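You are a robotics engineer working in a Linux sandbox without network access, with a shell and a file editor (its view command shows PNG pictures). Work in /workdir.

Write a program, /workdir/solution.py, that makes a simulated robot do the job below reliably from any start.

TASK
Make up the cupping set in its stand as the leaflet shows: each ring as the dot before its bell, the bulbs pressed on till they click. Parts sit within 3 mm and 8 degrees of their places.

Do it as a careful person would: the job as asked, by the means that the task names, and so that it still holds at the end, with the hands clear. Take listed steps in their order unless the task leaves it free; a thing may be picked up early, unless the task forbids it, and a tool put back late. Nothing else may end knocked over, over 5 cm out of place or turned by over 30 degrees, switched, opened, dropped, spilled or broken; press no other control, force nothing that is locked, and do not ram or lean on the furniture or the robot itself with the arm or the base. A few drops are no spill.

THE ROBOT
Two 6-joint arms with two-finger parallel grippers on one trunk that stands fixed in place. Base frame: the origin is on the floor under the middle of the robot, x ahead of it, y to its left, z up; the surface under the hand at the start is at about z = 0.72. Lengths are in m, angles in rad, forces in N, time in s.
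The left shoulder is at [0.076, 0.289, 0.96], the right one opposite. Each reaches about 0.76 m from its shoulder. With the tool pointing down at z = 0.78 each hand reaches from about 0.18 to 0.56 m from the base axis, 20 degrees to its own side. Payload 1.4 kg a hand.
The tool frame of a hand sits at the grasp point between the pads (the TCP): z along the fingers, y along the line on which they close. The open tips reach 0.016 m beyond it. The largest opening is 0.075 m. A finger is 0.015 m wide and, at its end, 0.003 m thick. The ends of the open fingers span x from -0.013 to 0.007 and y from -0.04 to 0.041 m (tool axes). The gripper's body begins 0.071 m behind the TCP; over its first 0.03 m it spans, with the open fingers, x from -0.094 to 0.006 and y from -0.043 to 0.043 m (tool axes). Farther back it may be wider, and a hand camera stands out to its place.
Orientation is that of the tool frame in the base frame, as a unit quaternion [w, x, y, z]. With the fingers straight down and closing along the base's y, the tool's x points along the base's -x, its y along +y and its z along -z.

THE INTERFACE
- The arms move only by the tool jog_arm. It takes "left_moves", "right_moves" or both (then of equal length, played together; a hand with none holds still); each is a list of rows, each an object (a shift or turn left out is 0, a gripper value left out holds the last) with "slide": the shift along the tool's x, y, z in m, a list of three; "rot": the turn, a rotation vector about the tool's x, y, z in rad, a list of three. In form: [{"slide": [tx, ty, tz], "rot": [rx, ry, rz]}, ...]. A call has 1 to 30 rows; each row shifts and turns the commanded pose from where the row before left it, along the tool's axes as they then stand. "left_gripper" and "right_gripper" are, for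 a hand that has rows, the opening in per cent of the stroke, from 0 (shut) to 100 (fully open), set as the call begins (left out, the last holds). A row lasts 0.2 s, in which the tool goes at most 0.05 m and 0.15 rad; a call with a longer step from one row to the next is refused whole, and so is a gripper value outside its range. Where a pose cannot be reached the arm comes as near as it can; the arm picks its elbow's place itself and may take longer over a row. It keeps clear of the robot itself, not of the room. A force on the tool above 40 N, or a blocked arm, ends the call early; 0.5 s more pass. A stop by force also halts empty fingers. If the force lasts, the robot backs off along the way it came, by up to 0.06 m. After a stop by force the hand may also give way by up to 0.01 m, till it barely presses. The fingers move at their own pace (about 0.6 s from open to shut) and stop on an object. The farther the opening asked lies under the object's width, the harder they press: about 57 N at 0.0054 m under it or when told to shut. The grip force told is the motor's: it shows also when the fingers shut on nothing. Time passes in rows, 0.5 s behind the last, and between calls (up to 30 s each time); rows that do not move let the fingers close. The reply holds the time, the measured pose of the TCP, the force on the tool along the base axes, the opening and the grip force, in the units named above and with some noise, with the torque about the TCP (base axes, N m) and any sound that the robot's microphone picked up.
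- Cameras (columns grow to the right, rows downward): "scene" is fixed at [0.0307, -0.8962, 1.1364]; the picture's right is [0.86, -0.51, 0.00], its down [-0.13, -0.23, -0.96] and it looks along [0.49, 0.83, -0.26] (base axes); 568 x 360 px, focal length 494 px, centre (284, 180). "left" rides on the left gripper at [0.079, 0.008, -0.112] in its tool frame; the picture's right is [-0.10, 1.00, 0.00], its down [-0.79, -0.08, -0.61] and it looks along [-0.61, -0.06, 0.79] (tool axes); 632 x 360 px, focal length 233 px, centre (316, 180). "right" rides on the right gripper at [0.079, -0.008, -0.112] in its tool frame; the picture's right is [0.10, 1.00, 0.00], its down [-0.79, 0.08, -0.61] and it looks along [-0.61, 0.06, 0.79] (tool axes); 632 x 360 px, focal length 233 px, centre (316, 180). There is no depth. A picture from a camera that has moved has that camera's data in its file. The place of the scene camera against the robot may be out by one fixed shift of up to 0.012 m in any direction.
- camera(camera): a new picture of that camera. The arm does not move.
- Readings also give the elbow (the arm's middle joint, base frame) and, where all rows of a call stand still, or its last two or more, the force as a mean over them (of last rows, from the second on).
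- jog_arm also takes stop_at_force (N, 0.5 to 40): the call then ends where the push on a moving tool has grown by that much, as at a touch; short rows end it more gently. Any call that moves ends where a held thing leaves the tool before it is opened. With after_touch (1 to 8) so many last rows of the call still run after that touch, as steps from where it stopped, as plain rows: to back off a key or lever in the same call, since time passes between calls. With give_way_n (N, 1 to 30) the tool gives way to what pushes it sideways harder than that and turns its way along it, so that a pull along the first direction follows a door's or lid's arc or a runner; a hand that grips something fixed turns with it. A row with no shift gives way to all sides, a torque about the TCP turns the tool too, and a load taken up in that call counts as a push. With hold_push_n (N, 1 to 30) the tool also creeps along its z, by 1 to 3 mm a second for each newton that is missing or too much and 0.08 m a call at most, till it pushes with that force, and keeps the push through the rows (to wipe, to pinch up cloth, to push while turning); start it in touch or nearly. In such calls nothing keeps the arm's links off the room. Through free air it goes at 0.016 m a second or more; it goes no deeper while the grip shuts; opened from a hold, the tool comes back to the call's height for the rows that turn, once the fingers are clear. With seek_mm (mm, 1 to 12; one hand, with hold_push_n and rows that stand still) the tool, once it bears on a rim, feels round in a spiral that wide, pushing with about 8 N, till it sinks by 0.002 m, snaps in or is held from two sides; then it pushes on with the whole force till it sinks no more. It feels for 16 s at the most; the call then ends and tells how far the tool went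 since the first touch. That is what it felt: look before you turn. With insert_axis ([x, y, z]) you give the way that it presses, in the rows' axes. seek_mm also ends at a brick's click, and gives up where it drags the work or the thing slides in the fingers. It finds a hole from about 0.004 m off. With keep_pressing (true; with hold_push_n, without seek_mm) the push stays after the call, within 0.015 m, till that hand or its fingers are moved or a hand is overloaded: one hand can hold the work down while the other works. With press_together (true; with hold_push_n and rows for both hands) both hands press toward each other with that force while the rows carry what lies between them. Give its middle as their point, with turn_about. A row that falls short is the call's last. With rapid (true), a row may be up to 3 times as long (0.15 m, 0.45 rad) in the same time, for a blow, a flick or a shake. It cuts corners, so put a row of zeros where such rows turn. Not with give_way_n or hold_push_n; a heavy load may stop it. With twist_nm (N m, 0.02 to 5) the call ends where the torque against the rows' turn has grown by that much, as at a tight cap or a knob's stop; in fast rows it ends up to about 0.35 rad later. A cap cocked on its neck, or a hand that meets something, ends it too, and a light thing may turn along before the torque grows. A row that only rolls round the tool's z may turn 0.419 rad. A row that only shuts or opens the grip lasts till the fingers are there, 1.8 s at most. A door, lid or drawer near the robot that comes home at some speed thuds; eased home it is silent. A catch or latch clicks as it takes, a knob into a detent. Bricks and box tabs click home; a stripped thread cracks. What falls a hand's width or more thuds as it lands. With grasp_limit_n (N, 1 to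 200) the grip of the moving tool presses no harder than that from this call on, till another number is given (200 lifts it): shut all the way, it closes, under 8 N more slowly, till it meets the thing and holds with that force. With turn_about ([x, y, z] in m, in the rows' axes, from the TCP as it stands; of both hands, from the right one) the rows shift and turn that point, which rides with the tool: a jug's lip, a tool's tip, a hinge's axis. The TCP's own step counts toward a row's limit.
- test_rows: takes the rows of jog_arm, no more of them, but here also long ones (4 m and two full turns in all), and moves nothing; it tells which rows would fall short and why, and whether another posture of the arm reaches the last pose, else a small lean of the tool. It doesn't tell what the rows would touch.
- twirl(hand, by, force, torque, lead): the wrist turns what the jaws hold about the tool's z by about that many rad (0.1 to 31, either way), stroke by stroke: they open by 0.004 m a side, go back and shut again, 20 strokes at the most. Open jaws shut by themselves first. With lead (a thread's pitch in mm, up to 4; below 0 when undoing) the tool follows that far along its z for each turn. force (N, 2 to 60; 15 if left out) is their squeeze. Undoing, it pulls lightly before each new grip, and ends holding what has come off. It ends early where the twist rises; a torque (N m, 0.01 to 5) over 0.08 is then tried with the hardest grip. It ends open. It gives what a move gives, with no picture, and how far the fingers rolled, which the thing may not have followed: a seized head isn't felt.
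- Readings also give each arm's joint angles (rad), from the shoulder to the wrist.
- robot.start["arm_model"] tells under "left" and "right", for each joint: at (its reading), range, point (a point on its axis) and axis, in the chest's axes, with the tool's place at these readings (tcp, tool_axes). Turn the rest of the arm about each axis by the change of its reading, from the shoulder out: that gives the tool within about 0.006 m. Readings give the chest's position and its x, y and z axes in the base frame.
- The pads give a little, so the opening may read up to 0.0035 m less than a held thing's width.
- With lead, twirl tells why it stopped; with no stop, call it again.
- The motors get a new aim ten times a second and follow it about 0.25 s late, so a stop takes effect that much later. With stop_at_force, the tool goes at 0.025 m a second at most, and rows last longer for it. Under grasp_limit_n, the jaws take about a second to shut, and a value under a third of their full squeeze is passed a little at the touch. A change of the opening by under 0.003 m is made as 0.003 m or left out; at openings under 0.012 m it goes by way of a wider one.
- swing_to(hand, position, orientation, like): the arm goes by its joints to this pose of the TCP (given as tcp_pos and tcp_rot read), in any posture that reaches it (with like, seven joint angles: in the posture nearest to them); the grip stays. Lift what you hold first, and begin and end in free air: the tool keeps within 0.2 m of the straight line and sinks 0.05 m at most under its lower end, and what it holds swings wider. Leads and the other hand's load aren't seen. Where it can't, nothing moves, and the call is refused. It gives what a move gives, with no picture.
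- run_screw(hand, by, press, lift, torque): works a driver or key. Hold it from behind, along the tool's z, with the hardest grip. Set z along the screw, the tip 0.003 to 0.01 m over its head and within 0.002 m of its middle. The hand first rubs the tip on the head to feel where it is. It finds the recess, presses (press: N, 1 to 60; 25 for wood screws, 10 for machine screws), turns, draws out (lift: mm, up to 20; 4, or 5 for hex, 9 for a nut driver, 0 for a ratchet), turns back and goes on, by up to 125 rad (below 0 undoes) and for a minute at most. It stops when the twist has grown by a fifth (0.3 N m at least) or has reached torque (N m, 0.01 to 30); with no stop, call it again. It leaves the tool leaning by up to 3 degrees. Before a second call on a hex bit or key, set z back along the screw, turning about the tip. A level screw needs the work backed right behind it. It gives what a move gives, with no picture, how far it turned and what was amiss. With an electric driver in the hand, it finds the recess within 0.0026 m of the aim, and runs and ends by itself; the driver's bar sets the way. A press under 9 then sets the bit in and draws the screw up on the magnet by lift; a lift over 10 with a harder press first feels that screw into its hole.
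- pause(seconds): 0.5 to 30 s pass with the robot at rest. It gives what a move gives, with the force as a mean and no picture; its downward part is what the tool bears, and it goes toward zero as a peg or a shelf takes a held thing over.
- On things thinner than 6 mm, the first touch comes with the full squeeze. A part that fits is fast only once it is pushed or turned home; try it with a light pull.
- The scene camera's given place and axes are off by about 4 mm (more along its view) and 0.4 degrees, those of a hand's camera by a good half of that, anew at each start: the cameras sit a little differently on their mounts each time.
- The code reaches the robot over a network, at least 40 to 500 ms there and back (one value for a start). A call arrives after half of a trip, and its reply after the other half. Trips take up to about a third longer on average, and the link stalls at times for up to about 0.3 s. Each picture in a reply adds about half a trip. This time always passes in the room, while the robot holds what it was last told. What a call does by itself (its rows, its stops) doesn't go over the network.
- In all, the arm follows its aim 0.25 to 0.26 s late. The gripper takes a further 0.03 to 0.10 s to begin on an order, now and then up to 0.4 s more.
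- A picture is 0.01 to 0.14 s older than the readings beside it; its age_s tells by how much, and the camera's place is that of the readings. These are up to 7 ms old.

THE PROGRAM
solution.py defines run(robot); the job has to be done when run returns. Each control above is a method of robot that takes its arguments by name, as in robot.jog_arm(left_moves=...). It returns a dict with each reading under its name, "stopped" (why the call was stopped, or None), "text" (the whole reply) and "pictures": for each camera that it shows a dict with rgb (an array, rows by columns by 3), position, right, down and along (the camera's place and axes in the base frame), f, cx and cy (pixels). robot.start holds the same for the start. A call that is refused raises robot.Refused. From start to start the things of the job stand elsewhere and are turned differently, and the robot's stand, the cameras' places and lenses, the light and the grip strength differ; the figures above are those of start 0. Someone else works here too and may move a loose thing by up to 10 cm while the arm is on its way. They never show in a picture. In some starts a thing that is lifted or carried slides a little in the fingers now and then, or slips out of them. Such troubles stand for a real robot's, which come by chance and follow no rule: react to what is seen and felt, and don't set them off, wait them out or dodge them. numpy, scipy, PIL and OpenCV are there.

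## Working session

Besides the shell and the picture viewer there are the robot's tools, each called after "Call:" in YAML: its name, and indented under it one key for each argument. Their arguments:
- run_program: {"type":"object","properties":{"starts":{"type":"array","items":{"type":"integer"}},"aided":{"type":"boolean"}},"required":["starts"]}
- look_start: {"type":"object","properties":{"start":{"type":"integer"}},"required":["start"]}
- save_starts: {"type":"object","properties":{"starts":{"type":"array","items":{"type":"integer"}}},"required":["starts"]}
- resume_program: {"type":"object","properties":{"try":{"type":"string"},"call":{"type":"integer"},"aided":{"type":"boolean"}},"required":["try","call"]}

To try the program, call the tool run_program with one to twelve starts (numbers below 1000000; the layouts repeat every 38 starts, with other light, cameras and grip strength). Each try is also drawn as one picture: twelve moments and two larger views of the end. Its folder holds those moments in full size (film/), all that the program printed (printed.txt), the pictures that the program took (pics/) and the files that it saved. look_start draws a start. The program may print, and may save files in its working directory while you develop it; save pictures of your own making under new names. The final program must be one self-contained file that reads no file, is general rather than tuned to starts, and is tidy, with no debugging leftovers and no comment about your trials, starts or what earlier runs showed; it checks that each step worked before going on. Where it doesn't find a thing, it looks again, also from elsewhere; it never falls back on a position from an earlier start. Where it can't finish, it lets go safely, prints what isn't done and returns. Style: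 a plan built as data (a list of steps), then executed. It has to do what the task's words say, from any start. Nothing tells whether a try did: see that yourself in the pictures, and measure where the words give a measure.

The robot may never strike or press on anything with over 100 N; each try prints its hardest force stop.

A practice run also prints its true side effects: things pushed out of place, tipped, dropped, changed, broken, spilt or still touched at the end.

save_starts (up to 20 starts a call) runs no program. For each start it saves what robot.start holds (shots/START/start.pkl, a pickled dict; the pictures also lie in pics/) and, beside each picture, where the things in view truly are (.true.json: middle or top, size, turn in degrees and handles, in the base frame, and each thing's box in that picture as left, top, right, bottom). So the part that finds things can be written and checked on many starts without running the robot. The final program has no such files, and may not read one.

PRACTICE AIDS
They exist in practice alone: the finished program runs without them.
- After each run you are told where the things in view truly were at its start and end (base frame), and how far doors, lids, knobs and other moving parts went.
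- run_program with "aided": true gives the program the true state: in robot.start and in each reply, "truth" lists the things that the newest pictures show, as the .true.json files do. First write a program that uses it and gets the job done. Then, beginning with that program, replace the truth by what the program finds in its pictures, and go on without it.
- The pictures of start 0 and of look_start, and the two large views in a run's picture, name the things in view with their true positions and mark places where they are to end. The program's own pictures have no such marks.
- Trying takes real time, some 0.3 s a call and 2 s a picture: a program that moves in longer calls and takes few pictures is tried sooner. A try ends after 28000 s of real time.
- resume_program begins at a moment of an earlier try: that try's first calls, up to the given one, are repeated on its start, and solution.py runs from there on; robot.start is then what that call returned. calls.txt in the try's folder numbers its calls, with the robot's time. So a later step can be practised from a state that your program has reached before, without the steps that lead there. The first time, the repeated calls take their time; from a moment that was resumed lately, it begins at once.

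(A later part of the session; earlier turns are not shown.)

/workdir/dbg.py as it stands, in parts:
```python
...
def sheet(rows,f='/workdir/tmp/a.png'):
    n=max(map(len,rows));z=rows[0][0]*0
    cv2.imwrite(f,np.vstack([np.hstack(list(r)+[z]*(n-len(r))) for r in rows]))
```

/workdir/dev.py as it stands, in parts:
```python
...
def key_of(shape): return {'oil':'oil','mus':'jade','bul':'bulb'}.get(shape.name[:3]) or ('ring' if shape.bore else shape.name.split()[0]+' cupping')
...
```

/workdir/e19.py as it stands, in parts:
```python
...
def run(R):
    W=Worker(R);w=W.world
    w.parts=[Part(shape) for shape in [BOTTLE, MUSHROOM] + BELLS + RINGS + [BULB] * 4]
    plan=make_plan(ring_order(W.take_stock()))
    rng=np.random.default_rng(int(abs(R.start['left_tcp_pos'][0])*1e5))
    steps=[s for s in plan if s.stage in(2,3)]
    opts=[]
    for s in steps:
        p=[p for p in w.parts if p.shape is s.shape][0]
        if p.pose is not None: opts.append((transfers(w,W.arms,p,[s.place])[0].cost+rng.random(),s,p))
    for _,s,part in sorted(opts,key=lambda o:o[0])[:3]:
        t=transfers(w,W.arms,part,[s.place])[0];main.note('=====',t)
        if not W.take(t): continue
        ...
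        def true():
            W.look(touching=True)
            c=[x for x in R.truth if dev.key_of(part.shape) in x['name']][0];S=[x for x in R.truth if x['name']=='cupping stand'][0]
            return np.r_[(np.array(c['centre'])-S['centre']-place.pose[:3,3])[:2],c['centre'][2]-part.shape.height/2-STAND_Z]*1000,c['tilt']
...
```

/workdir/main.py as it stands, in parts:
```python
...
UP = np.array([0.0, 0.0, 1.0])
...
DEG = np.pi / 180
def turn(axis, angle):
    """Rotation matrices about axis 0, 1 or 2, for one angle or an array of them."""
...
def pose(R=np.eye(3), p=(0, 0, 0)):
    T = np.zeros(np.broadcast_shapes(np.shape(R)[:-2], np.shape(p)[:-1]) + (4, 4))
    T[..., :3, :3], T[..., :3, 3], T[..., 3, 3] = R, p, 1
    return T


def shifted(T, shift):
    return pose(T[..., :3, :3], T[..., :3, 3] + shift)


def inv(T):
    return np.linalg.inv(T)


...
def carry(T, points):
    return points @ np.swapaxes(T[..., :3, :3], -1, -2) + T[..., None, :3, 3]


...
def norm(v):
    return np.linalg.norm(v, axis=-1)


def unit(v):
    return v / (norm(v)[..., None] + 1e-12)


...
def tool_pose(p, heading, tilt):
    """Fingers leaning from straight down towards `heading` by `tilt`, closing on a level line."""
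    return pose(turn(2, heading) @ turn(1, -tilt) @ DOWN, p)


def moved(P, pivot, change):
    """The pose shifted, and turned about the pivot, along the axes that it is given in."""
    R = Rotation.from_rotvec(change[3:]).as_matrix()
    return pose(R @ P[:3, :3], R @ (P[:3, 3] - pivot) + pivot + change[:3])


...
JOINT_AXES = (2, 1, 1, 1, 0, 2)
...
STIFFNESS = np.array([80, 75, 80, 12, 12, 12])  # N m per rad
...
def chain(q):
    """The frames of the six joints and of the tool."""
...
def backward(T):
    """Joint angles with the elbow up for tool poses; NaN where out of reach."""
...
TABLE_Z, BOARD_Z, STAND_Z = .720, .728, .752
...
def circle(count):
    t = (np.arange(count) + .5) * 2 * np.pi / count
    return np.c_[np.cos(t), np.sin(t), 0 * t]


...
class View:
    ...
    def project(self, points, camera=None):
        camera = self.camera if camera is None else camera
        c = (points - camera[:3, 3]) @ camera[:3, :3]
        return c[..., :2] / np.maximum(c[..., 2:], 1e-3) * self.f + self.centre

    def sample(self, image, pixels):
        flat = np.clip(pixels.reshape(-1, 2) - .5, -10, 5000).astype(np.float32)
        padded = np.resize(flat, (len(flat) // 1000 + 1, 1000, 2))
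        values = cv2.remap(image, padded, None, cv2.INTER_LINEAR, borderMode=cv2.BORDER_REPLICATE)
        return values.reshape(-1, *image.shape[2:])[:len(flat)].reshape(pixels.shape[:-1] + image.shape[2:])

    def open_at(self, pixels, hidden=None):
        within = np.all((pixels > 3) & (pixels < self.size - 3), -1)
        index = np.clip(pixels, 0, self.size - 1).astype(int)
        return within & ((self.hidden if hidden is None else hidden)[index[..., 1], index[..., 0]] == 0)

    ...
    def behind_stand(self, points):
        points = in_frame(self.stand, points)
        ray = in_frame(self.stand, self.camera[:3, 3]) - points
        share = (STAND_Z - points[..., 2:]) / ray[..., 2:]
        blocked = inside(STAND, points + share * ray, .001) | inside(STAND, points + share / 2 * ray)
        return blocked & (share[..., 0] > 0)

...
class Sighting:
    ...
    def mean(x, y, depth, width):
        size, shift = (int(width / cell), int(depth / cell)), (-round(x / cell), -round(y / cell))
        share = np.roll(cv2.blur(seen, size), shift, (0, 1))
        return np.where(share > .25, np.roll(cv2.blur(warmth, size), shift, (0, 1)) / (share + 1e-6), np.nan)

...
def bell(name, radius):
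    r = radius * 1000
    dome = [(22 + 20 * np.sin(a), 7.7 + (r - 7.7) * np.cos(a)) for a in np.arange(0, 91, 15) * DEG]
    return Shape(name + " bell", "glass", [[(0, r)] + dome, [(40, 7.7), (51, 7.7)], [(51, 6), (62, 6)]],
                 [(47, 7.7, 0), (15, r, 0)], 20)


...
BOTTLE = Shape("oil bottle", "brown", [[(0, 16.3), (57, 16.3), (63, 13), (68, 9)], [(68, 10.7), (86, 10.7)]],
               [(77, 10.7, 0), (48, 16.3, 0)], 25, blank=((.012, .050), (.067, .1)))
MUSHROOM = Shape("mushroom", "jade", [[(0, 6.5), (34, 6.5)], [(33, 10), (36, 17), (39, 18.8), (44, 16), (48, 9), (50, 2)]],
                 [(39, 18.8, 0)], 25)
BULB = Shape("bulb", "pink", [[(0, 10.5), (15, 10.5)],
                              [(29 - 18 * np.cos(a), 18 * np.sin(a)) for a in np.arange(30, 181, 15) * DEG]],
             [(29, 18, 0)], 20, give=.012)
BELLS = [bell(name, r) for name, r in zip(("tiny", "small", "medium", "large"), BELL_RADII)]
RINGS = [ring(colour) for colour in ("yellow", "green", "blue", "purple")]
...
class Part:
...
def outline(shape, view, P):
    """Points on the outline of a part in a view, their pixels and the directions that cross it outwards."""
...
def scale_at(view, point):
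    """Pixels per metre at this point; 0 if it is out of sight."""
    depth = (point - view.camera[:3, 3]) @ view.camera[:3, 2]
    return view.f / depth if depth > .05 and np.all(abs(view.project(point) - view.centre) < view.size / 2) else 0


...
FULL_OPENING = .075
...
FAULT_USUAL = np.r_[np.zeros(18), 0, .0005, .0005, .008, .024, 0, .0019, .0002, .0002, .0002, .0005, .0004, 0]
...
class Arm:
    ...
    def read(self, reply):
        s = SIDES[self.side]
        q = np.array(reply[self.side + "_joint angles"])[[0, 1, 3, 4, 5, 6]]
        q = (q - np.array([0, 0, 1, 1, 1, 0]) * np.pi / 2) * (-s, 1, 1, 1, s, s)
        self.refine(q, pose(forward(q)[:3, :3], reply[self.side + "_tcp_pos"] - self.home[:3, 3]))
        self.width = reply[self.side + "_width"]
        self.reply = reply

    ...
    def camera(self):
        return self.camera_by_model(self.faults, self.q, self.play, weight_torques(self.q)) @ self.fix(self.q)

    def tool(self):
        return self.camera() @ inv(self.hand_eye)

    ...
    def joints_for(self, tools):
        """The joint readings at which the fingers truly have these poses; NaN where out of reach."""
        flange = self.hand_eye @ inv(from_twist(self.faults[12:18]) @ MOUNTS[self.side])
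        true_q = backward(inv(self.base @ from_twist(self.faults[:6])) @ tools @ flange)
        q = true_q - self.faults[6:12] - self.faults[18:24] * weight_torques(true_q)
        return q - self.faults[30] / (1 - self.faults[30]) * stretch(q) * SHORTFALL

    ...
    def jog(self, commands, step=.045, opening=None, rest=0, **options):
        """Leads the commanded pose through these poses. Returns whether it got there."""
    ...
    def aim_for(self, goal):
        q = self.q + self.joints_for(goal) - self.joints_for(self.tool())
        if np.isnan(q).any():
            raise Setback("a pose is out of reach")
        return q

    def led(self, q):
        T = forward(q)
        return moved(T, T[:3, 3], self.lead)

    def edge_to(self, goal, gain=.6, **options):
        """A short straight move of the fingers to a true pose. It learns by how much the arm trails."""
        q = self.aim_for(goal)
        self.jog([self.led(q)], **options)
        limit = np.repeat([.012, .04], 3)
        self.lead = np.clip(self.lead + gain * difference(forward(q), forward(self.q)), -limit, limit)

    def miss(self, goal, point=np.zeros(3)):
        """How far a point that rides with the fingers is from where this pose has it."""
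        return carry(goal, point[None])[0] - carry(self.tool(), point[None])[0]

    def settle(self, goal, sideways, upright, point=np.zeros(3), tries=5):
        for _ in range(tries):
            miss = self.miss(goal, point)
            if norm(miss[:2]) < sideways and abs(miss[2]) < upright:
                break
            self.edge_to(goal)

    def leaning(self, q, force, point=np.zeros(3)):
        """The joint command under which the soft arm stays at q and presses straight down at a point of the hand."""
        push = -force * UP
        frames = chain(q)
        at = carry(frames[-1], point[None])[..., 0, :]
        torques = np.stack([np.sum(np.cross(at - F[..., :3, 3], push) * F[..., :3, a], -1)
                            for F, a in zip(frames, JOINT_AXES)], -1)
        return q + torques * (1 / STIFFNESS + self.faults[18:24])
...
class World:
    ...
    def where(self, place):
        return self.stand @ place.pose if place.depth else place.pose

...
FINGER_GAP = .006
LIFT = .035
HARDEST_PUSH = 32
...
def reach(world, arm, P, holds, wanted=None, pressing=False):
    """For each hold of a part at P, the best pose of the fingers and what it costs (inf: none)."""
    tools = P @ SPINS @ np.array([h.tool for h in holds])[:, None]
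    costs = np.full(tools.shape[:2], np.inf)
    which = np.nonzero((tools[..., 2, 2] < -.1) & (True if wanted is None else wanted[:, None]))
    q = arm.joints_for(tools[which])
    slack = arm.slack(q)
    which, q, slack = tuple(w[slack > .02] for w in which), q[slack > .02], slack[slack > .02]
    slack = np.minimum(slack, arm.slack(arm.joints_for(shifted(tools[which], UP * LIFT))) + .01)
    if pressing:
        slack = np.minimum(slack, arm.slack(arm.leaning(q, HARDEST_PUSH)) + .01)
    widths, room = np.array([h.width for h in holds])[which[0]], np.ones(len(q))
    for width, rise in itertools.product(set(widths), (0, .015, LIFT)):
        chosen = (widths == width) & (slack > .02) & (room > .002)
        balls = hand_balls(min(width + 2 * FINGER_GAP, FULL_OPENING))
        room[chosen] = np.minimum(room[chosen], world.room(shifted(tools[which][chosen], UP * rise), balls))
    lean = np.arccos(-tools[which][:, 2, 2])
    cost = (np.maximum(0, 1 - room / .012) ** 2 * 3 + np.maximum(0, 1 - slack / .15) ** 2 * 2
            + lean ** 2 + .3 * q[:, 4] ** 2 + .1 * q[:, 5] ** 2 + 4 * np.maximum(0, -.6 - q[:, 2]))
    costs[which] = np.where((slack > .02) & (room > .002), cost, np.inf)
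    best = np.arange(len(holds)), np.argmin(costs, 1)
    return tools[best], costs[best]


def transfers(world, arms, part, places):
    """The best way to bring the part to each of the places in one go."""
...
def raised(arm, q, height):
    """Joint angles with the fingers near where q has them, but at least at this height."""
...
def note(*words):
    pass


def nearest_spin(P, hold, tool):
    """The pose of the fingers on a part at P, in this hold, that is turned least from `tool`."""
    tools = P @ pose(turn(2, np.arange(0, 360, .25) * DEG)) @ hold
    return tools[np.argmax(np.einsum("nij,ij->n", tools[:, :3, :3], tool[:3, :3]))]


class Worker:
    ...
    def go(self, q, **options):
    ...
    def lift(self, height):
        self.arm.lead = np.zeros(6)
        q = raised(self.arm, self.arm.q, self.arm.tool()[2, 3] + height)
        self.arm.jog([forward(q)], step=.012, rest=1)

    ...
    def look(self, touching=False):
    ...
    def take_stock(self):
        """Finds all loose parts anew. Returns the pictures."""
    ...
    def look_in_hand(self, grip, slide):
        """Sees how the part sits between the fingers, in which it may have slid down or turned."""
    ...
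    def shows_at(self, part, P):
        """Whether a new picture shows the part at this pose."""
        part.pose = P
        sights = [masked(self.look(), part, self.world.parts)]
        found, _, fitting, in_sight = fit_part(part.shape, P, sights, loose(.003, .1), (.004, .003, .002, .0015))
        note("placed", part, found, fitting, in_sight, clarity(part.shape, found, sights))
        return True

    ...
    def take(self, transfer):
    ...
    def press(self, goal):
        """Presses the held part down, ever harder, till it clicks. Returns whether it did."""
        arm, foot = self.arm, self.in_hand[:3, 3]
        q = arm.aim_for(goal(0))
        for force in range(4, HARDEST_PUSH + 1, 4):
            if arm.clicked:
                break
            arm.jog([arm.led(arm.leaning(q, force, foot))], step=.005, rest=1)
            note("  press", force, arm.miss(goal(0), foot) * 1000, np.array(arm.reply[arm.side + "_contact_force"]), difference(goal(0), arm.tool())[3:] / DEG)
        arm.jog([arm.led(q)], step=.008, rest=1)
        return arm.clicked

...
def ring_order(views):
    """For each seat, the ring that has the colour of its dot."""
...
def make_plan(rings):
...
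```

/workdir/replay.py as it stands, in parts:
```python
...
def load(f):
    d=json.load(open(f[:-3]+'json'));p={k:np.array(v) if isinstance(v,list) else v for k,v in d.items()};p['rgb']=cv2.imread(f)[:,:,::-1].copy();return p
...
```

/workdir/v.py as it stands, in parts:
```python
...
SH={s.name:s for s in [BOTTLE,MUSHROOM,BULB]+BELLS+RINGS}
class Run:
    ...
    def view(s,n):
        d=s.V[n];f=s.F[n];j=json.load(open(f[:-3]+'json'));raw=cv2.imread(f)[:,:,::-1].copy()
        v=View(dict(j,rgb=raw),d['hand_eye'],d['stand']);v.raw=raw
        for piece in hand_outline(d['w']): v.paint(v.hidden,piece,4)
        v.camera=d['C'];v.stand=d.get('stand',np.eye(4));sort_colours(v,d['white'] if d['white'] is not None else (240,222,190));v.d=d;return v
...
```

```bash
cd /workdir
python - <<'E'
from main import *
np.set_printoptions(precision=2,suppress=True)
for r,t in ((.44,0),(.5,15),(.45,35)):
    q=backward(tool_pose((r,0,-.19),0,t*DEG));fr=chain(q);at=fr[-1][:3,3]-.02*UP
    J=np.array([np.cross(F[:3,a],at-F[:3,3]) for F,a in zip(fr,JOINT_AXES)]).T
    print(r,t,q/DEG);print(J@np.diag(1/STIFFNESS+FAULT_USUAL[18:24])@J.T*1000)
E
```

```text
0.44 0 [  0.    59.12 -25.62 -33.5   -0.     0.  ]
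[[8.35 0.   1.04]
 [0.   6.31 0.  ]
 [1.04 0.   3.1 ]]
0.5 15 [  0.    57.86 -23.93 -48.93  -0.     0.  ]
[[8.55 0.   3.04]
 [0.   7.03 0.  ]
 [3.04 0.   4.08]]
0.45 35 [  0.    35.68  24.39 -95.07  -0.     0.  ]
[[8.3  0.   5.02]
 [0.   6.37 0.  ]
 [5.02 0.   4.49]]
```

```bash
cd /workdir && python - <<'E'
s=open('src/e_arm.py').read()
s=s.replace('''    def leaning(self, q, force, point=np.zeros(3)):
        """The joint command under which the soft arm stays at q and presses straight down at a point of the hand."""
        push = -force * UP
''','''    def leaning(self, q, push, point=np.zeros(3)):
        """The joint command under which the soft arm stays at q and pushes with this force at a point of the hand."""
''')
open('src/e_arm.py','w').write(s)
s=open('src/f_plan.py').read()
s=s.replace("arm.leaning(q, HARDEST_PUSH)","arm.leaning(q, -HARDEST_PUSH * UP)")
open('src/f_plan.py','w').write(s)
s=open('src/g_job.py').read()
s=s.replace("arm.leaning(q, force, foot)","arm.leaning(q, -force * UP, foot)")
open('src/g_job.py','w').write(s)
s=open('src/c_parts.py').read()
s=s.replace("[(47, 7.7, 0), (15, r, 0)], 20)","[(47, 7.7, .5), (15, r, 0)], 35)").replace("(48, 16.3, 0)], 25","(48, 16.3, 0)], 35").replace("[(39, 18.8, 0)], 25","[(39, 18.8, 0)], 35")
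open('src/c_parts.py','w').write(s)
E
python build.py; cat > e20.py <<'E'
from main import *
import main,dev
def run(R):
    W=Worker(R);w=W.world
    w.parts=[Part(shape) for shape in [BOTTLE, MUSHROOM] + BELLS + RINGS + [BULB] * 4]
    plan=make_plan(ring_order(W.take_stock()))
    rng=np.random.default_rng(int(abs(R.start['left_tcp_pos'][0])*1e5))
    opts=[]
    for s in [s for s in plan if s.stage in(2,3)]:
        p=[p for p in w.parts if p.shape is s.shape][0]
        if p.pose is not None: opts.append((transfers(w,W.arms,p,[s.place])[0].cost+rng.random()-1.5*(s.stage==2),s,p))
    for _,s,part in sorted(opts,key=lambda o:o[0])[:3]:
        t=transfers(w,W.arms,part,[s.place])[0];main.note('=====',t)
        if not W.take(t): continue
        arm,place=W.arm,s.place;shift=np.zeros(3);r=part.shape.profile[0,1]
        def goal(h): return shifted(nearest_spin(w.where(place),inv(W.in_hand),t.leave),UP*h+shift)
        def true():
            W.look(touching=True)
            c=[x for x in R.truth if dev.key_of(part.shape) in x['name']][0];S=[x for x in R.truth if x['name']=='cupping stand'][0]
            P=arm.tool()@W.in_hand;f=np.array(c['centre'])-P[:3,2]*part.shape.height/2;o=f-np.array(S['centre'])-place.pose[:3,3]
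            return np.round(np.r_[o@u,o@v,f[2]-STAND_Z]*1000).astype(int),c['tilt']
        def height(): return -arm.miss(goal(0),W.in_hand[:3,3])[2]
        W.go(raised(arm,arm.joints_for(goal(0)),goal(place.depth+.03)[2,3]),step=.035);W.look_in_hand(t.hold.grip,.003)
        arm.edge_to(goal(place.depth+.016),step=.008)
        v=unit(arm.tool()[:3,1]*(1,1,0));u=-np.cross(v,UP)   # u: towards the camera's side
        variants=[0,4,7,'H']*3
        for k,th in enumerate(variants+[7]):
            shift=(v*rng.choice([-1,1])*[0,.001,.002,0][k//4])+u*.001
            angle=0 if th=='H' else th*DEG
            def tilted(h,along=0,a=angle):
                G=goal(h);return moved(G,carry(G,W.in_hand[None,:3,3])[0],np.r_[u*along,np.cross(UP,u)*a])
            d=0 if th=='H' else -.0035;dip=r*np.sin(angle);foot=W.in_hand[:3,3]
            arm.edge_to(tilted(place.depth+dip+.009,d),step=.005);W.look_in_hand(t.hold.grip,.002);foot=W.in_hand[:3,3]
            arm.edge_to(tilted(place.depth+dip+.005,d),step=.005)
            arm.settle(tilted(place.depth+dip+.003,d),.0008,.003,foot,3)
            out=[];t0=R.t
            try:
                if th=='H':
                    base=arm.led(arm.aim_for(goal(place.depth)))
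                    arm.jog([shifted(base,.0025*p+UP*z) for p,z in zip(np.tile(circle(6),(10,1)),np.linspace(.002,-.005,60))],step=.01)
                    c,tilt=true();out.append('%s'%c)
                else:
                    q=arm.aim_for(tilted(place.depth-.001,d))
                    arm.jog([arm.led(q),arm.led(arm.leaning(q,-.8*UP,foot))],step=.002,rest=1)
                    c,tilt=true();out.append('%s'%c)
                    q=arm.aim_for(tilted(place.depth-.002,0))
                    arm.jog([arm.led(arm.leaning(q,-1.2*UP+2.2*u,foot))],step=.002,rest=1)
                    c,tilt=true();out.append('%s'%c)
                    q=arm.aim_for(goal(height()-.001))
                    arm.jog([arm.led(arm.leaning(q,-2*UP+1.2*u,foot))],step=.003,rest=1)
                    c,tilt=true();out.append('%s'%c)
                arm.jog([arm.led(arm.leaning(arm.aim_for(goal(height())),-5*UP,foot))],step=.004,rest=1)
                c,tilt=true();out.append('%s'%c)
            except Setback as e: out.append(str(e)[:60])
            R.say('TRIAL',part.shape.name[:4],th,' '.join(out),'t%d'%tilt,'%.0fs'%(R.t-t0),'OK' if c[2]<-3.5 else 'FAIL')
            arm.jog([arm.led(arm.aim_for(goal(height())))],step=.006)
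            if k==12: break
            arm.edge_to(goal(place.depth+.012),0,step=.005)
        arm.jog([],opening=min(t.hold.width+2*FINGER_GAP,FULL_OPENING),rest=3)
        W.held,part.placed,part.pose=None,True,w.where(place);W.lift(LIFT);W.shows_at(part,w.where(place));W.lift(.025)
E
sed -i 's/e19/e20/g' solution.py; python -c "import e20"
```

```text
(no output)
```

Call:
run_program:
  starts: [0,1,15]
  aided: true

```text
start 0: the program ran to its end; ended at 891 s after 660 calls; force stops 0; side effects: none; picture: runs/020_start0/film.png
truly, at the start (base frame, m): tiny cupping bell middle [0.49, 0.116, 0.759], turned -70.0 degrees; size ring middle [0.355, 0.016, 0.731], turned 131.0 degrees; small cupping bell middle [0.547, 0.14, 0.759], turned -90.0 degrees; size ring middle [0.311, -0.097, 0.725], turned 90.0 degrees; medium cupping bell middle [0.555, -0.26, 0.759], turned -90.0 degrees; size ring middle [0.296, -0.037, 0.725], turned 108.0 degrees; large cupping bell middle [0.478, -0.26, 0.759], turned -90.0 degrees; size ring middle [0.295, -0.159, 0.725], turned 162.0 degrees; glide oil bottle middle [0.613, -0.173, 0.771], turned -79.0 degrees; jade mushroom middle [0.623, 0.072, 0.753], turned -147.0 degrees; suction bulb middle [0.406, 0.238, 0.736], turned -102.0 degrees; suction bulb middle [0.37, 0.091, 0.744], turned 2.0 degrees; suction bulb middle [0.417, -0.241, 0.744], turned 77.0 degrees; suction bulb middle [0.411, -0.343, 0.736], turned -145.0 degrees; cupping stand middle [0.51, -0.06, 0.74], turned -90.0 degrees; parts board middle [0.515, -0.06, 0.73], turned -90.0 degrees
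truly, at the end (base frame, m): tiny cupping bell middle [0.479, 0.058, 0.775], turned -72.0 degrees; size ring middle [0.353, 0.016, 0.73], turned 133.0 degrees; small cupping bell middle [0.547, 0.14, 0.759], turned -90.0 degrees; size ring middle [0.311, -0.097, 0.725], turned 90.0 degrees; medium cupping bell middle [0.555, -0.26, 0.759], turned -90.0 degrees; size ring middle [0.296, -0.037, 0.725], turned 108.0 degrees; large cupping bell middle [0.476, -0.146, 0.775], turned -82.0 degrees; size ring middle [0.295, -0.159, 0.725], turned 162.0 degrees; glide oil bottle middle [0.613, -0.173, 0.771], turned -79.0 degrees; jade mushroom middle [0.542, -0.111, 0.761], turned -154.0 degrees; suction bulb middle [0.406, 0.238, 0.736], turned -102.0 degrees; suction bulb middle [0.37, 0.098, 0.744], turned 52.0 degrees; suction bulb middle [0.423, -0.241, 0.744], turned 27.0 degrees; suction bulb middle [0.411, -0.343, 0.736], turned -145.0 degrees; cupping stand middle [0.499, -0.05, 0.74], turned -91.0 degrees; parts board middle [0.515, -0.06, 0.73], turned -90.0 degrees

start 1: the program ran to its end; ended at 953 s after 641 calls; force stops 0; side effects: none; picture: runs/020_start1/film.png
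truly, at the start (base frame, m): tiny cupping bell middle [0.479, 0.261, 0.759], turned 134.0 degrees; size ring middle [0.309, 0.346, 0.725], turned -172.0 degrees; small cupping bell middle [0.651, 0.233, 0.759], turned 157.0 degrees; size ring middle [0.312, 0.071, 0.725], turned 20.0 degrees; medium cupping bell middle [0.615, -0.094, 0.759], turned -85.0 degrees; size ring middle [0.316, -0.088, 0.725], turned -29.0 degrees; large cupping bell middle [0.478, -0.11, 0.759], turned -90.0 degrees; size ring middle [0.398, 0.015, 0.735], turned -162.0 degrees; glide oil bottle middle [0.632, -0.029, 0.771], turned 38.0 degrees; jade mushroom middle [0.622, 0.122, 0.753], turned 100.0 degrees; suction bulb middle [0.422, 0.333, 0.744], turned -172.0 degrees; suction bulb middle [0.301, 0.184, 0.736], turned -148.0 degrees; suction bulb middle [0.439, -0.2, 0.736], turned -172.0 degrees; suction bulb middle [0.402, -0.125, 0.751], turned -90.0 degrees; cupping stand middle [0.51, 0.09, 0.74], turned -90.0 degrees; yellow toner plug middle [0.392, -0.234, 0.726], turned 90.0 degrees
truly, at the end (base frame, m): tiny cupping bell middle [0.486, 0.198, 0.775], turned 123.0 degrees; size ring middle [0.309, 0.346, 0.725], turned -172.0 degrees; small cupping bell middle [0.651, 0.233, 0.759], turned 157.0 degrees; size ring middle [0.312, 0.071, 0.725], turned 20.0 degrees; medium cupping bell middle [0.615, -0.094, 0.759], turned -85.0 degrees; size ring middle [0.316, -0.088, 0.725], turned -29.0 degrees; large cupping bell middle [0.488, -0.007, 0.775], turned -73.0 degrees; size ring middle [0.398, 0.014, 0.735], turned -162.0 degrees; glide oil bottle middle [0.632, -0.029, 0.771], turned 38.0 degrees; jade mushroom middle [0.553, 0.03, 0.761], turned 83.0 degrees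; suction bulb middle [0.431, 0.419, 0.739], turned -99.0 degrees; suction bulb middle [0.301, 0.184, 0.736], turned -148.0 degrees; suction bulb middle [0.439, -0.2, 0.736], turned -172.0 degrees; suction bulb middle [0.402, -0.125, 0.751], turned -90.0 degrees; cupping stand middle [0.509, 0.09, 0.74], turned -90.0 degrees; parts board middle [0.515, 0.09, 0.73], turned -90.0 degrees

start 15: the program ran to its end; ended at 739 s after 457 calls; force stops 0; side effects: none; picture: runs/020_start15/film.png
truly, at the start (base frame, m): tiny cupping bell middle [0.463, 0.264, 0.759], turned -163.0 degrees; size ring middle [0.298, 0.276, 0.725], turned 20.0 degrees; small cupping bell middle [0.596, 0.307, 0.759], turned 17.0 degrees; size ring middle [0.398, -0.179, 0.725], turned 164.0 degrees; medium cupping bell middle [0.555, -0.11, 0.759], turned -90.0 degrees; size ring middle [0.395, 0.077, 0.735], turned 32.0 degrees; large cupping bell middle [0.478, -0.11, 0.759], turned -90.0 degrees; size ring middle [0.286, 0.002, 0.725], turned 83.0 degrees; glide oil bottle middle [0.655, 0.063, 0.771], turned -121.0 degrees; jade mushroom middle [0.638, -0.004, 0.753], turned 85.0 degrees; suction bulb middle [0.355, 0.377, 0.736], turned 138.0 degrees; suction bulb middle [0.32, 0.142, 0.736], turned 8.0 degrees; suction bulb middle [0.402, -0.055, 0.751], turned -90.0 degrees; suction bulb middle [0.402, -0.125, 0.751], turned -90.0 degrees; cupping stand middle [0.51, 0.09, 0.74], turned -90.0 degrees; parts board middle [0.515, 0.09, 0.73], turned -90.0 degrees
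truly, at the end (base frame, m): tiny cupping bell middle [0.463, 0.264, 0.759], turned -163.0 degrees; size ring middle [0.298, 0.276, 0.725], turned 20.0 degrees; small cupping bell middle [0.488, 0.137, 0.775], turned -8.0 degrees; medium cupping bell middle [0.487, 0.068, 0.775], turned -71.0 degrees; size ring middle [0.395, 0.077, 0.735], turned 31.0 degrees; large cupping bell middle [0.478, -0.11, 0.759], turned -90.0 degrees; size ring middle [0.286, 0.002, 0.725], turned 83.0 degrees; glide oil bottle middle [0.655, 0.063, 0.771], turned -121.0 degrees; jade mushroom middle [0.638, -0.004, 0.753], turned 85.0 degrees; suction bulb middle [0.355, 0.377, 0.736], turned 138.0 degrees; suction bulb middle [0.32, 0.142, 0.736], turned 8.0 degrees; suction bulb middle [0.402, -0.055, 0.751], turned -90.0 degrees; suction bulb middle [0.402, -0.125, 0.751], turned -90.0 degrees; cupping stand middle [0.509, 0.09, 0.74], turned -90.0 degrees; parts board middle [0.515, 0.09, 0.73], turned -90.0 degrees; cupping leaflet middle [0.79, 0.09, 0.853], turned -90.0 degrees
```

```bash
cd /workdir; for s in 0 1 15; do echo S$s; grep "TRIAL\|=====\|Setback\|  call\|Error" runs/020_start$s/out.txt | sed 's/  */ /g; s/\[ /[/g; s/TRIAL //' | cut -d' ' -f3- | cut -c1-110; done
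```

```text
S0
===== mushroom left grip 39 50/-13 50/-30 to [44. -60.] cost 1.8 cpu 19
mush 0 [-5 -1 0] [1 0 -1] [1 0 -1] [1 0 -8] t2 10s OK
mush 4 [4 -1 0] [6 -1 0] [11 -1 0] [10 -2 0] t1 10s FAIL
mush 7 [2 1 -1] [1 0 -2] [1 0 -5] [1 -1 -11] t3 12s OK
mush H [0 -1 4] [6 -2 0] t2 17s FAIL
mush 0 [1 0 -6] [0 -1 -9] [0 -1 -10] [0 -1 -16] t3 10s OK
mush 4 [2 -1 0] [7 -1 1] [12 -2 0] [12 -2 0] t1 10s FAIL
mush 7 [2 1 -2] [2 -1 -4] [1 0 -4] [1 0 -10] t3 11s OK
mush H [0 1 3] [2 -1 -4] t3 17s OK
mush 0 [0 -3 0] [3 -1 -1] [2 -1 -4] [2 -1 -9] t4 9s OK
mush 4 [3 2 1] [4 2 1] [10 1 0] [10 2 0] t2 10s FAIL
mush 7 [2 -1 -3] [2 -1 -5] [2 -1 -7] [2 -1 -13] t4 11s OK
mush H [0 -6 4] [5 -6 0] t3 17s FAIL
mush 7 [2 -1 -3] [1 -2 -4] [2 -1 -4] [1 -2 -12] t4 11s OK
===== large bell right grip 15 0/-11 0/-22 to [-22. -96.] cost 0.7 cpu 25
larg 0 [-4 2 1] [11 2 1] [11 2 1] [11 2 1] t28 8s FAIL
larg 4 [-4 1 -1] [8 1 0] [9 1 1] [9 1 1] t27 9s FAIL
larg 7 [-2 -1 0] [8 1 0] [8 1 1] [8 1 1] t28 10s FAIL
larg H [-6 0 3] [-4 0 0] t24 15s FAIL
larg 0 [-3 2 0] [10 3 1] [9 3 0] [9 3 0] t27 8s FAIL
larg 4 [-3 2 3] [10 1 1] [10 1 1] [10 1 1] t28 8s FAIL
larg 7 [-3 0 4] [10 1 1] [11 2 1] [11 2 1] t28 10s FAIL
larg H [-1 3 1] [0 3 -1] t20 15s FAIL
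larg 0 [-1 3 0] [13 3 2] [13 3 2] [9 3 0] t23 8s FAIL
larg 4 [-2 -1 5] [17 0 2] [12 1 1] [9 1 0] t23 9s FAIL
larg 7 [-3 3 6] [17 4 3] [10 4 1] [7 3 0] t23 10s FAIL
larg H [-2 -1 4] [2 0 -1] t19 15s FAIL
larg 7 [-1 2 3] [13 2 1] [15 2 1] [13 1 1] t23 9s FAIL
===== tiny bell left grip 15 10/-18 10/-28 to [-22. 108.] cost 0.8 cpu 32
tiny 0 [-4 0 0] [1 1 -6] [1 1 -6] [1 1 -6] t2 8s OK
tiny 4 [-5 2 1] [1 1 -6] [2 1 -6] [1 0 -6] t2 9s OK
tiny 7 [-2 0 0] [2 0 -4] [2 1 -6] [2 1 -6] t2 10s OK
tiny H [-3 1 -1] [-3 1 -1] t3 15s FAIL
tiny 0 [-4 0 0] [1 0 -1] [2 0 -6] [2 1 -6] t2 8s OK
tiny 4 [-5 -1 0] [1 1 -6] [1 1 -6] [1 1 -6] t2 9s OK
tiny 7 [-4 0 -1] [1 1 -5] [1 2 -6] [1 1 -6] t3 10s OK
tiny H [-4 3 0] [-4 3 -1] t4 15s FAIL
tiny 0 [-5 3 0] [1 1 -6] [1 1 -6] [1 1 -6] t2 8s OK
tiny 4 [-4 -3 1] [1 -1 0] [1 0 -1] [1 0 -6] t3 8s OK
tiny 7 [-6 -1 0] [0 0 -5] [1 0 -6] [0 0 -6] t3 10s OK
tiny H [-4 -1 0] [-4 -1 0] t4 15s FAIL
tiny 7 [-4 1 -2] [0 1 -5] [1 1 -6] [1 1 -6] t2 10s OK
S1
===== mushroom left grip 39 35/-27 35/-15 to [44. -60.] cost 1.0 cpu 18
mush 0 [1 0 -1] [1 0 -4] [2 0 -6] [2 0 -13] t6 10s OK
mush 4 [0 0 1] [4 0 -4] [5 0 -7] [4 0 -10] t10 11s OK
mush 7 [1 1 -1] [4 -1 -5] [5 -1 -8] [5 0 -8] t13 12s OK
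mush H [-7 1 3] [1 0 -1] t14 17s FAIL
mush 0 [-4 0 0] [6 0 -6] [6 -1 -8] [6 -1 -8] t14 10s OK
mush 4 [0 2 0] [7 0 -5] [6 0 -8] [6 0 -8] t15 11s OK
mush 7 [-3 4 0] [1 3 -1] [6 0 -7] [6 -1 -8] t14 12s OK
mush H [-6 1 1] [-6 1 1] t16 17s FAIL
mush 0 [-4 3 1] [1 3 0] [2 2 0] [2 2 0] t15 10s FAIL
mush 4 [-2 -1 0] [6 -1 -6] [7 -1 -7] [7 -1 -7] t16 11s OK
mush 7 [-4 5 0] [-1 5 0] [1 4 0] [0 3 0] t16 12s FAIL
mush H [-6 -1 3] [-2 -1 0] t18 16s FAIL
mush 7 [-4 2 0] [7 -1 -5] [7 -1 -7] [7 -1 -7] t17 12s OK
===== tiny bell left grip 15 0/-16 0/-27 to [-22. 108.] cost 0.7 cpu 24
tiny 0 [-3 1 0] [1 0 -8] [1 0 -8] [1 0 -8] t1 9s OK
tiny 4 [-4 -2 0] [1 0 -5] [1 0 -8] [1 0 -8] t1 10s OK
tiny 7 [-3 0 -2] [0 0 -7] [1 0 -8] [1 0 -8] t1 11s OK
tiny H [-1 -2 0] [-2 -1 -1] t2 16s FAIL
tiny 0 [-4 -2 0] [2 -1 -1] [2 -1 -1] [2 0 -8] t2 9s OK
tiny 4 [-5 -1 0] [1 0 -7] [2 0 -8] [2 0 -8] t1 10s OK
tiny 7 [-3 -2 -1] [1 -1 -7] [2 0 -8] [2 -1 -8] t1 10s OK
tiny H [-1 1 0] [-1 1 -1] t1 16s FAIL
tiny 0 [-3 -2 0] [2 -1 0] [2 -1 0] [2 -1 -7] t1 9s OK
tiny 4 [-4 2 -1] [1 0 -5] [2 -1 -8] [2 -1 -8] t1 10s OK
tiny 7 [-4 -3 0] [1 -1 -5] [2 -1 -7] [2 -1 -7] t1 10s OK
tiny H [0 2 0] [0 2 0] t1 16s FAIL
tiny 7 [-3 -1 -1] [1 -1 -6] [2 0 -7] [2 0 -7] t1 11s OK
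===== large bell right grip 15 15/-2 15/-29 to [-22. -96.] cost 0.9 cpu 31
larg 0 [-5 1 0] [1 1 -7] [2 0 -7] [2 0 -8] t0 10s OK
larg 4 [-5 -1 -1] [1 0 -6] [2 0 -8] [2 0 -8] t1 10s OK
larg 7 [-2 0 -2] [0 0 -5] [2 -1 -8] [2 -1 -8] t1 11s OK
larg H [-1 1 -6] [1 1 -7] t1 16s OK
larg 0 [-6 0 0] [2 0 -7] [2 0 -7] [2 0 -7] t1 10s OK
larg 4 [-4 2 0] [2 0 -4] [2 0 -6] [2 0 -7] t1 10s OK
larg 7 [-4 0 -2] [1 0 -5] [1 0 -7] [1 0 -7] t1 11s OK
larg H [-4 -3 0] [-4 -3 -1] t2 16s FAIL
larg 0 [-5 1 0] [3 0 -7] [2 0 -7] [2 0 -7] t1 9s OK
larg 4 [-5 -2 0] [2 0 -6] [2 0 -7] [2 -1 -8] t1 10s OK
larg 7 [-5 1 -1] [2 1 -5] [3 0 -7] [3 0 -7] t1 11s OK
larg H [-3 3 0] [-3 3 0] t2 16s FAIL
larg 7 [-5 0 -1] [1 0 -5] [2 0 -7] [2 0 -8] t1 11s OK
S15
===== mushroom left grip 39 45/-28 45/9 to [44. -60.] cost 1.5 cpu 18
===== small bell left grip 15 15/-29 15/3 to [-22. 47.] cost 0.9 cpu 19
smal 0 [-6 0 0] [-3 0 0] [6 0 0] [6 0 0] t3 10s FAIL
smal 4 [-4 0 -1] [0 0 -7] [1 0 -8] [1 0 -8] t1 10s OK
smal 7 [-4 1 -1] [0 1 -6] [1 1 -8] [1 1 -8] t1 12s OK
smal H [-1 0 -8] [-1 0 -8] t0 16s OK
smal 0 [-7 2 0] [-3 2 0] [0 2 0] [0 2 0] t0 10s FAIL
smal 4 [-6 0 -1] [0 0 -5] [2 0 -8] [2 0 -8] t1 11s OK
smal 7 [-4 -1 -1] [0 0 -6] [1 0 -8] [1 0 -8] t0 12s OK
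smal H [-1 0 -7] [-1 0 -8] t0 16s OK
smal 0 [-6 -1 0] [-3 -2 0] [-3 -2 0] [-3 -2 0] t0 10s FAIL
smal 4 [-9 2 0] [-7 2 0] [-1 3 0] [-1 3 0] t1 11s FAIL
smal 7 [-7 -4 0] [-2 -3 1] [5 -3 0] [5 -3 0] t1 12s FAIL
smal H [-6 -2 0] [-6 -2 0] t0 16s FAIL
smal 7 [-6 0 -1] [1 0 -6] [2 1 -8] [2 1 -8] t1 12s OK
===== medium bell right grip 15 25/-13 25/-32 to [-22. -21.] cost 1.1 cpu 25
medi 0 [-4 0 0] [2 0 -6] [1 0 -6] [1 0 -6] t0 10s OK
medi 4 [2 0 -2] [1 0 -6] [2 0 -6] [2 0 -6] t1 11s OK
medi 7 [1 0 -3] [1 0 -6] [2 1 -6] [2 1 -6] t0 12s OK
medi H [0 0 -6] [1 -1 -7] t1 17s OK
medi 0 [-2 1 0] [1 1 -6] [2 1 -6] [2 1 -6] t1 10s OK
medi 4 [0 -1 -5] [1 -1 -6] [2 -1 -7] [1 -1 -7] t1 11s OK
medi 7 [0 0 0] [2 1 -4] [2 0 -6] [2 0 -6] t1 12s OK
medi H [-3 -3 0] [-1 -4 -1] t2 17s FAIL
medi 0 [-4 3 0] [2 1 -5] [1 1 -6] [1 1 -6] t2 10s OK
medi 4 [-3 -4 0] [2 1 -4] [1 0 -6] [1 0 -6] t1 11s OK
medi 7 [-3 -3 0] [1 0 -2] [1 0 -6] [1 0 -6] t1 12s OK
medi H [-1 1 -5] [-1 1 -6] t2 17s OK
medi 7 [-2 -1 1] [1 0 -4] [2 1 -6] [2 1 -6] t2 12s OK
```

```bash
cd /workdir
cat > g1.py <<'E'
from v import *
import dev
def true_pose(R,v,sh):
    T=[t for t in v['truth'] if dev.key_of(sh) in t['name'] and 'centre' in t]
    return [(pose(p=np.array(t['centre'])-R.S-UP*sh.height/2),t) for t in T]
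if __name__=='__main__':
    ims=[]
    for d,ns in (('018_start0',(123,128)),('018_start1',(0,0)),('019_start9',(0,0)),('020_start15',(0,0))):
        R=Run(d);done=set()
        for n,kind,name,P,x in R.notes:
            if 'bell' in name and kind in('refit','held','placed'):
                m=max(k for k in R.V if k<=n);key=(kind,sum(1 for k in done if k[0]==kind))
                if key[1]>=(2 if kind=='held' else 1) or (kind=='held' and key[1]==1 and R.V[m]['C'][2,3]>0 and abs(P[0,3]-SEAT_X)>.01): continue
                done.add(key);v=R.view(m);sh=SH[name]
                mid=P[:3,3]+P[:3,2]*.031;sc=scale_at(v,mid);c=v.project(mid);r=sc*.045;k=400/2/r
                M=np.array([[k,0,200-k*(c[0]-.5)-.5],[0,k,200-k*(c[1]-.5)-.5]])
                ims.append(cv2.warpAffine(v.raw[:,:,::-1].copy(),M,(400,400),flags=cv2.INTER_CUBIC))
    sheet([ims[i:i+4] for i in range(0,len(ims),4)][:3])
E
rm -f tmp/a.png; python g1.py
```

```text
(no output)
```

View /workdir/tmp/a.png

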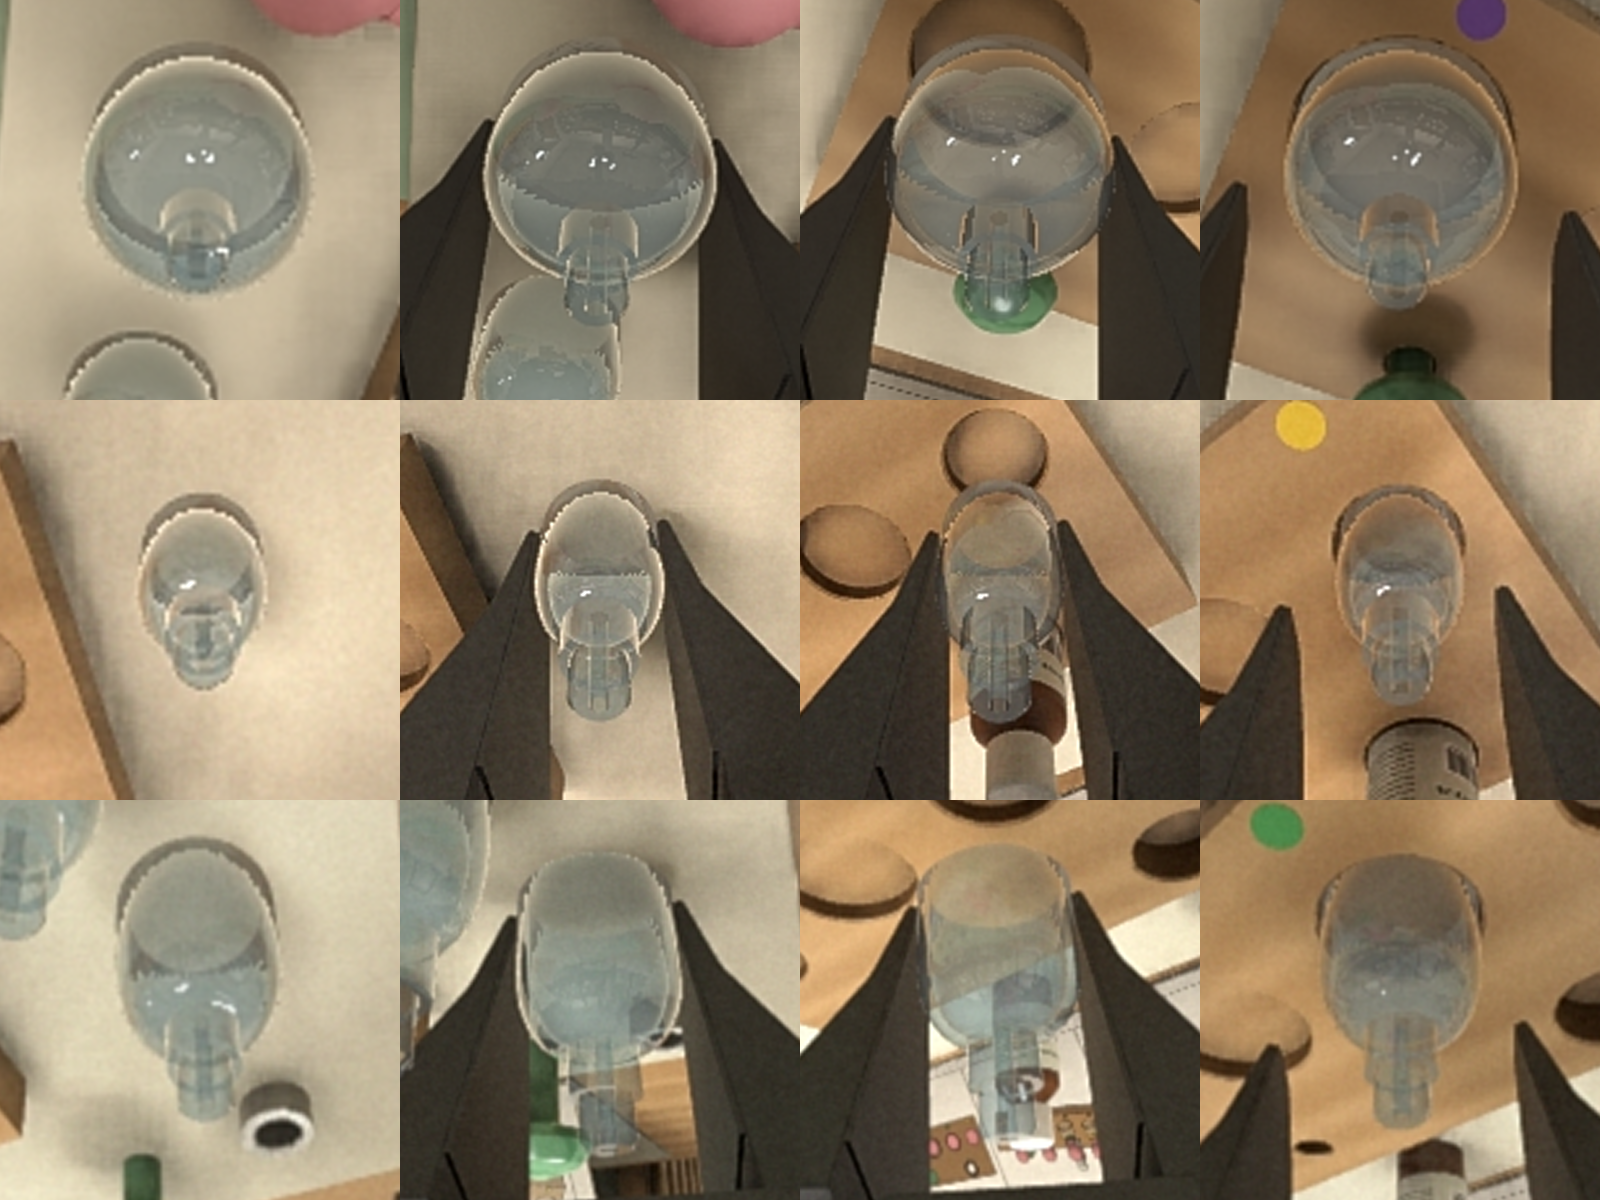

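```bash
cd /workdir && cat > g2.py <<'E'
from g1 import *
import os
def collect(runs,f='tmp/bells.pkl'):
    data=[]
    for d in runs:
        R=Run(d)
        for n,w in R.V.items():
            if not w['fitted'] or w['touching']: continue
            v=None
            for sh in BELLS:
                for P,t in true_pose(R,w,sh):
                    mid=P[:3,3]+UP*.031
                    if t['tilt']==0 and w['held']!=sh.name and P[2,3]<.73 and norm(w['C'][:3,3]-mid)<.21:
                        v=v or R.view(n)
                        if scale_at(v,mid) and v.open_at(v.project(mid)):
                            data.append((d,n,sh.name,P))
    return data
if __name__=='__main__':
    runs=['018_start0','018_start1','019_start0','019_start1','019_start9','019_start15','020_start0','020_start1','020_start15']
    if not os.path.exists('tmp/bells.pkl'): pickle.dump(collect(runs),open('tmp/bells.pkl','wb'))
    data=pickle.load(open('tmp/bells.pkl','rb'));print(len(data))
    RS={d:Run(d) for d in runs};mm=np.arange(-5,4.01,.25)/1000
    acc={}
    rng=np.random.default_rng(0)
    for name in [b.name for b in BELLS]:
        sel=[x for x in data if x[2]==name];sel=[sel[i] for i in rng.permutation(len(sel))[:45]]
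        A=np.zeros((32,len(mm),3));N=np.zeros(32)
        for d,n,_,P in sel:
            v=RS[d].view(n);sh=SH[name];pts,px,nr=outline(sh,v,P);ok=v.open_at(px)&~v.behind_stand(pts)
            depth=(pts-v.camera[:3,3])@v.camera[:3,2];sc=v.f/depth
            val=v.sample(np.log(v.raw.astype(np.float32)+10),px[:,None]+(mm[None,:]*sc[:,None])[...,None]*nr[:,None])
            g=norm(np.gradient(val,axis=1));lum=val.mean(2);bl=val@np.array([-1.6,0,.6])
            zb=np.clip(((pts[:,2]-P[2,3])*500+.5).astype(int),0,31)
            for k in np.flatnonzero(ok): A[zb[k]]+=np.c_[g[k]/(g[k].mean()+.003),lum[k]-lum[k,-1],bl[k]-bl[k,-1]];N[zb[k]]+=1
        acc[name]=A/np.maximum(N,1)[:,None,None]
        print(name,len(sel),' '.join('%d:%.1f'%(2*z,mm[np.argmax(acc[name][z,:,0])]*1000) for z in range(32) if N[z]>12))
    rows=[]
    for c,(lo,hi) in enumerate(((0,2.5),(-.4,.2),(0,.35))):
        row=[]
        for name in acc:
            im=cv2.applyColorMap(np.clip((acc[name][::-1,:,c]-lo)/(hi-lo)*255,0,255).astype(np.uint8),cv2.COLORMAP_VIRIDIS);im=cv2.resize(im,None,fx=8,fy=8,interpolation=0);im[:,20*8+4]=255;row.append(im)
        rows.append(row)
    sheet(rows)
E
rm -f tmp/a.png; time python g2.py
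```

```text
165
tiny bell 31 0:-0.2 2:-2.2 4:-1.2 6:-0.8 8:0.0 10:-0.2 12:0.0 14:0.0 16:-0.2 18:-1.2 20:-1.0 22:-1.0 24:-1.2 26:-1.2 28:-0.8 30:-0.5 32:-0.8 34:-0.8 36:-1.0 38:-0.5 40:-0.8 48:-0.5 50:0.2 52:-2.2 58:-0.2 60:-0.2 62:-0.8
small bell 45 0:-0.8 2:-1.0 4:-0.8 6:-0.8 8:-0.2 10:-3.2 12:-3.0 14:-3.2 16:-3.0 18:-3.0 20:-0.5 22:-0.2 24:0.0 26:0.0 28:0.0 30:0.5 32:0.0 34:-0.2 36:-1.8 38:-0.2 40:-0.8 42:-1.0 46:0.5 48:0.0 50:0.8 52:0.5 54:0.0 56:0.5 58:0.5 60:0.5 62:-0.8
medium bell 41 0:-0.8 2:-1.5 4:-0.8 6:-0.5 8:-0.5 10:-0.2 12:-3.0 14:-3.0 16:-3.0 18:-3.2 20:-3.0 22:-3.8 24:-1.0 26:0.5 28:-0.8 30:0.8 32:-1.0 34:-0.5 36:-0.5 38:-0.8 40:-0.8 42:-1.5 46:0.0 48:-0.2 50:1.0 52:-0.2 54:-0.2 56:-0.8 58:-0.8 60:-0.8 62:-0.8
large bell 33 0:-3.0 2:-1.2 4:-1.0 6:-0.8 8:-0.5 10:-1.5 12:0.0 14:-1.0 16:-0.8 18:-1.0 20:-0.5 22:-0.8 24:-0.8 26:-0.8 28:-1.0 30:-1.0 32:-1.5 34:-1.5 36:-1.8 38:-2.0 40:-2.0 52:0.5 56:-0.2 58:-0.2 60:-0.2 62:-0.8
real	0m15.360s
user	0m14.256s
sys	0m0.460s
```

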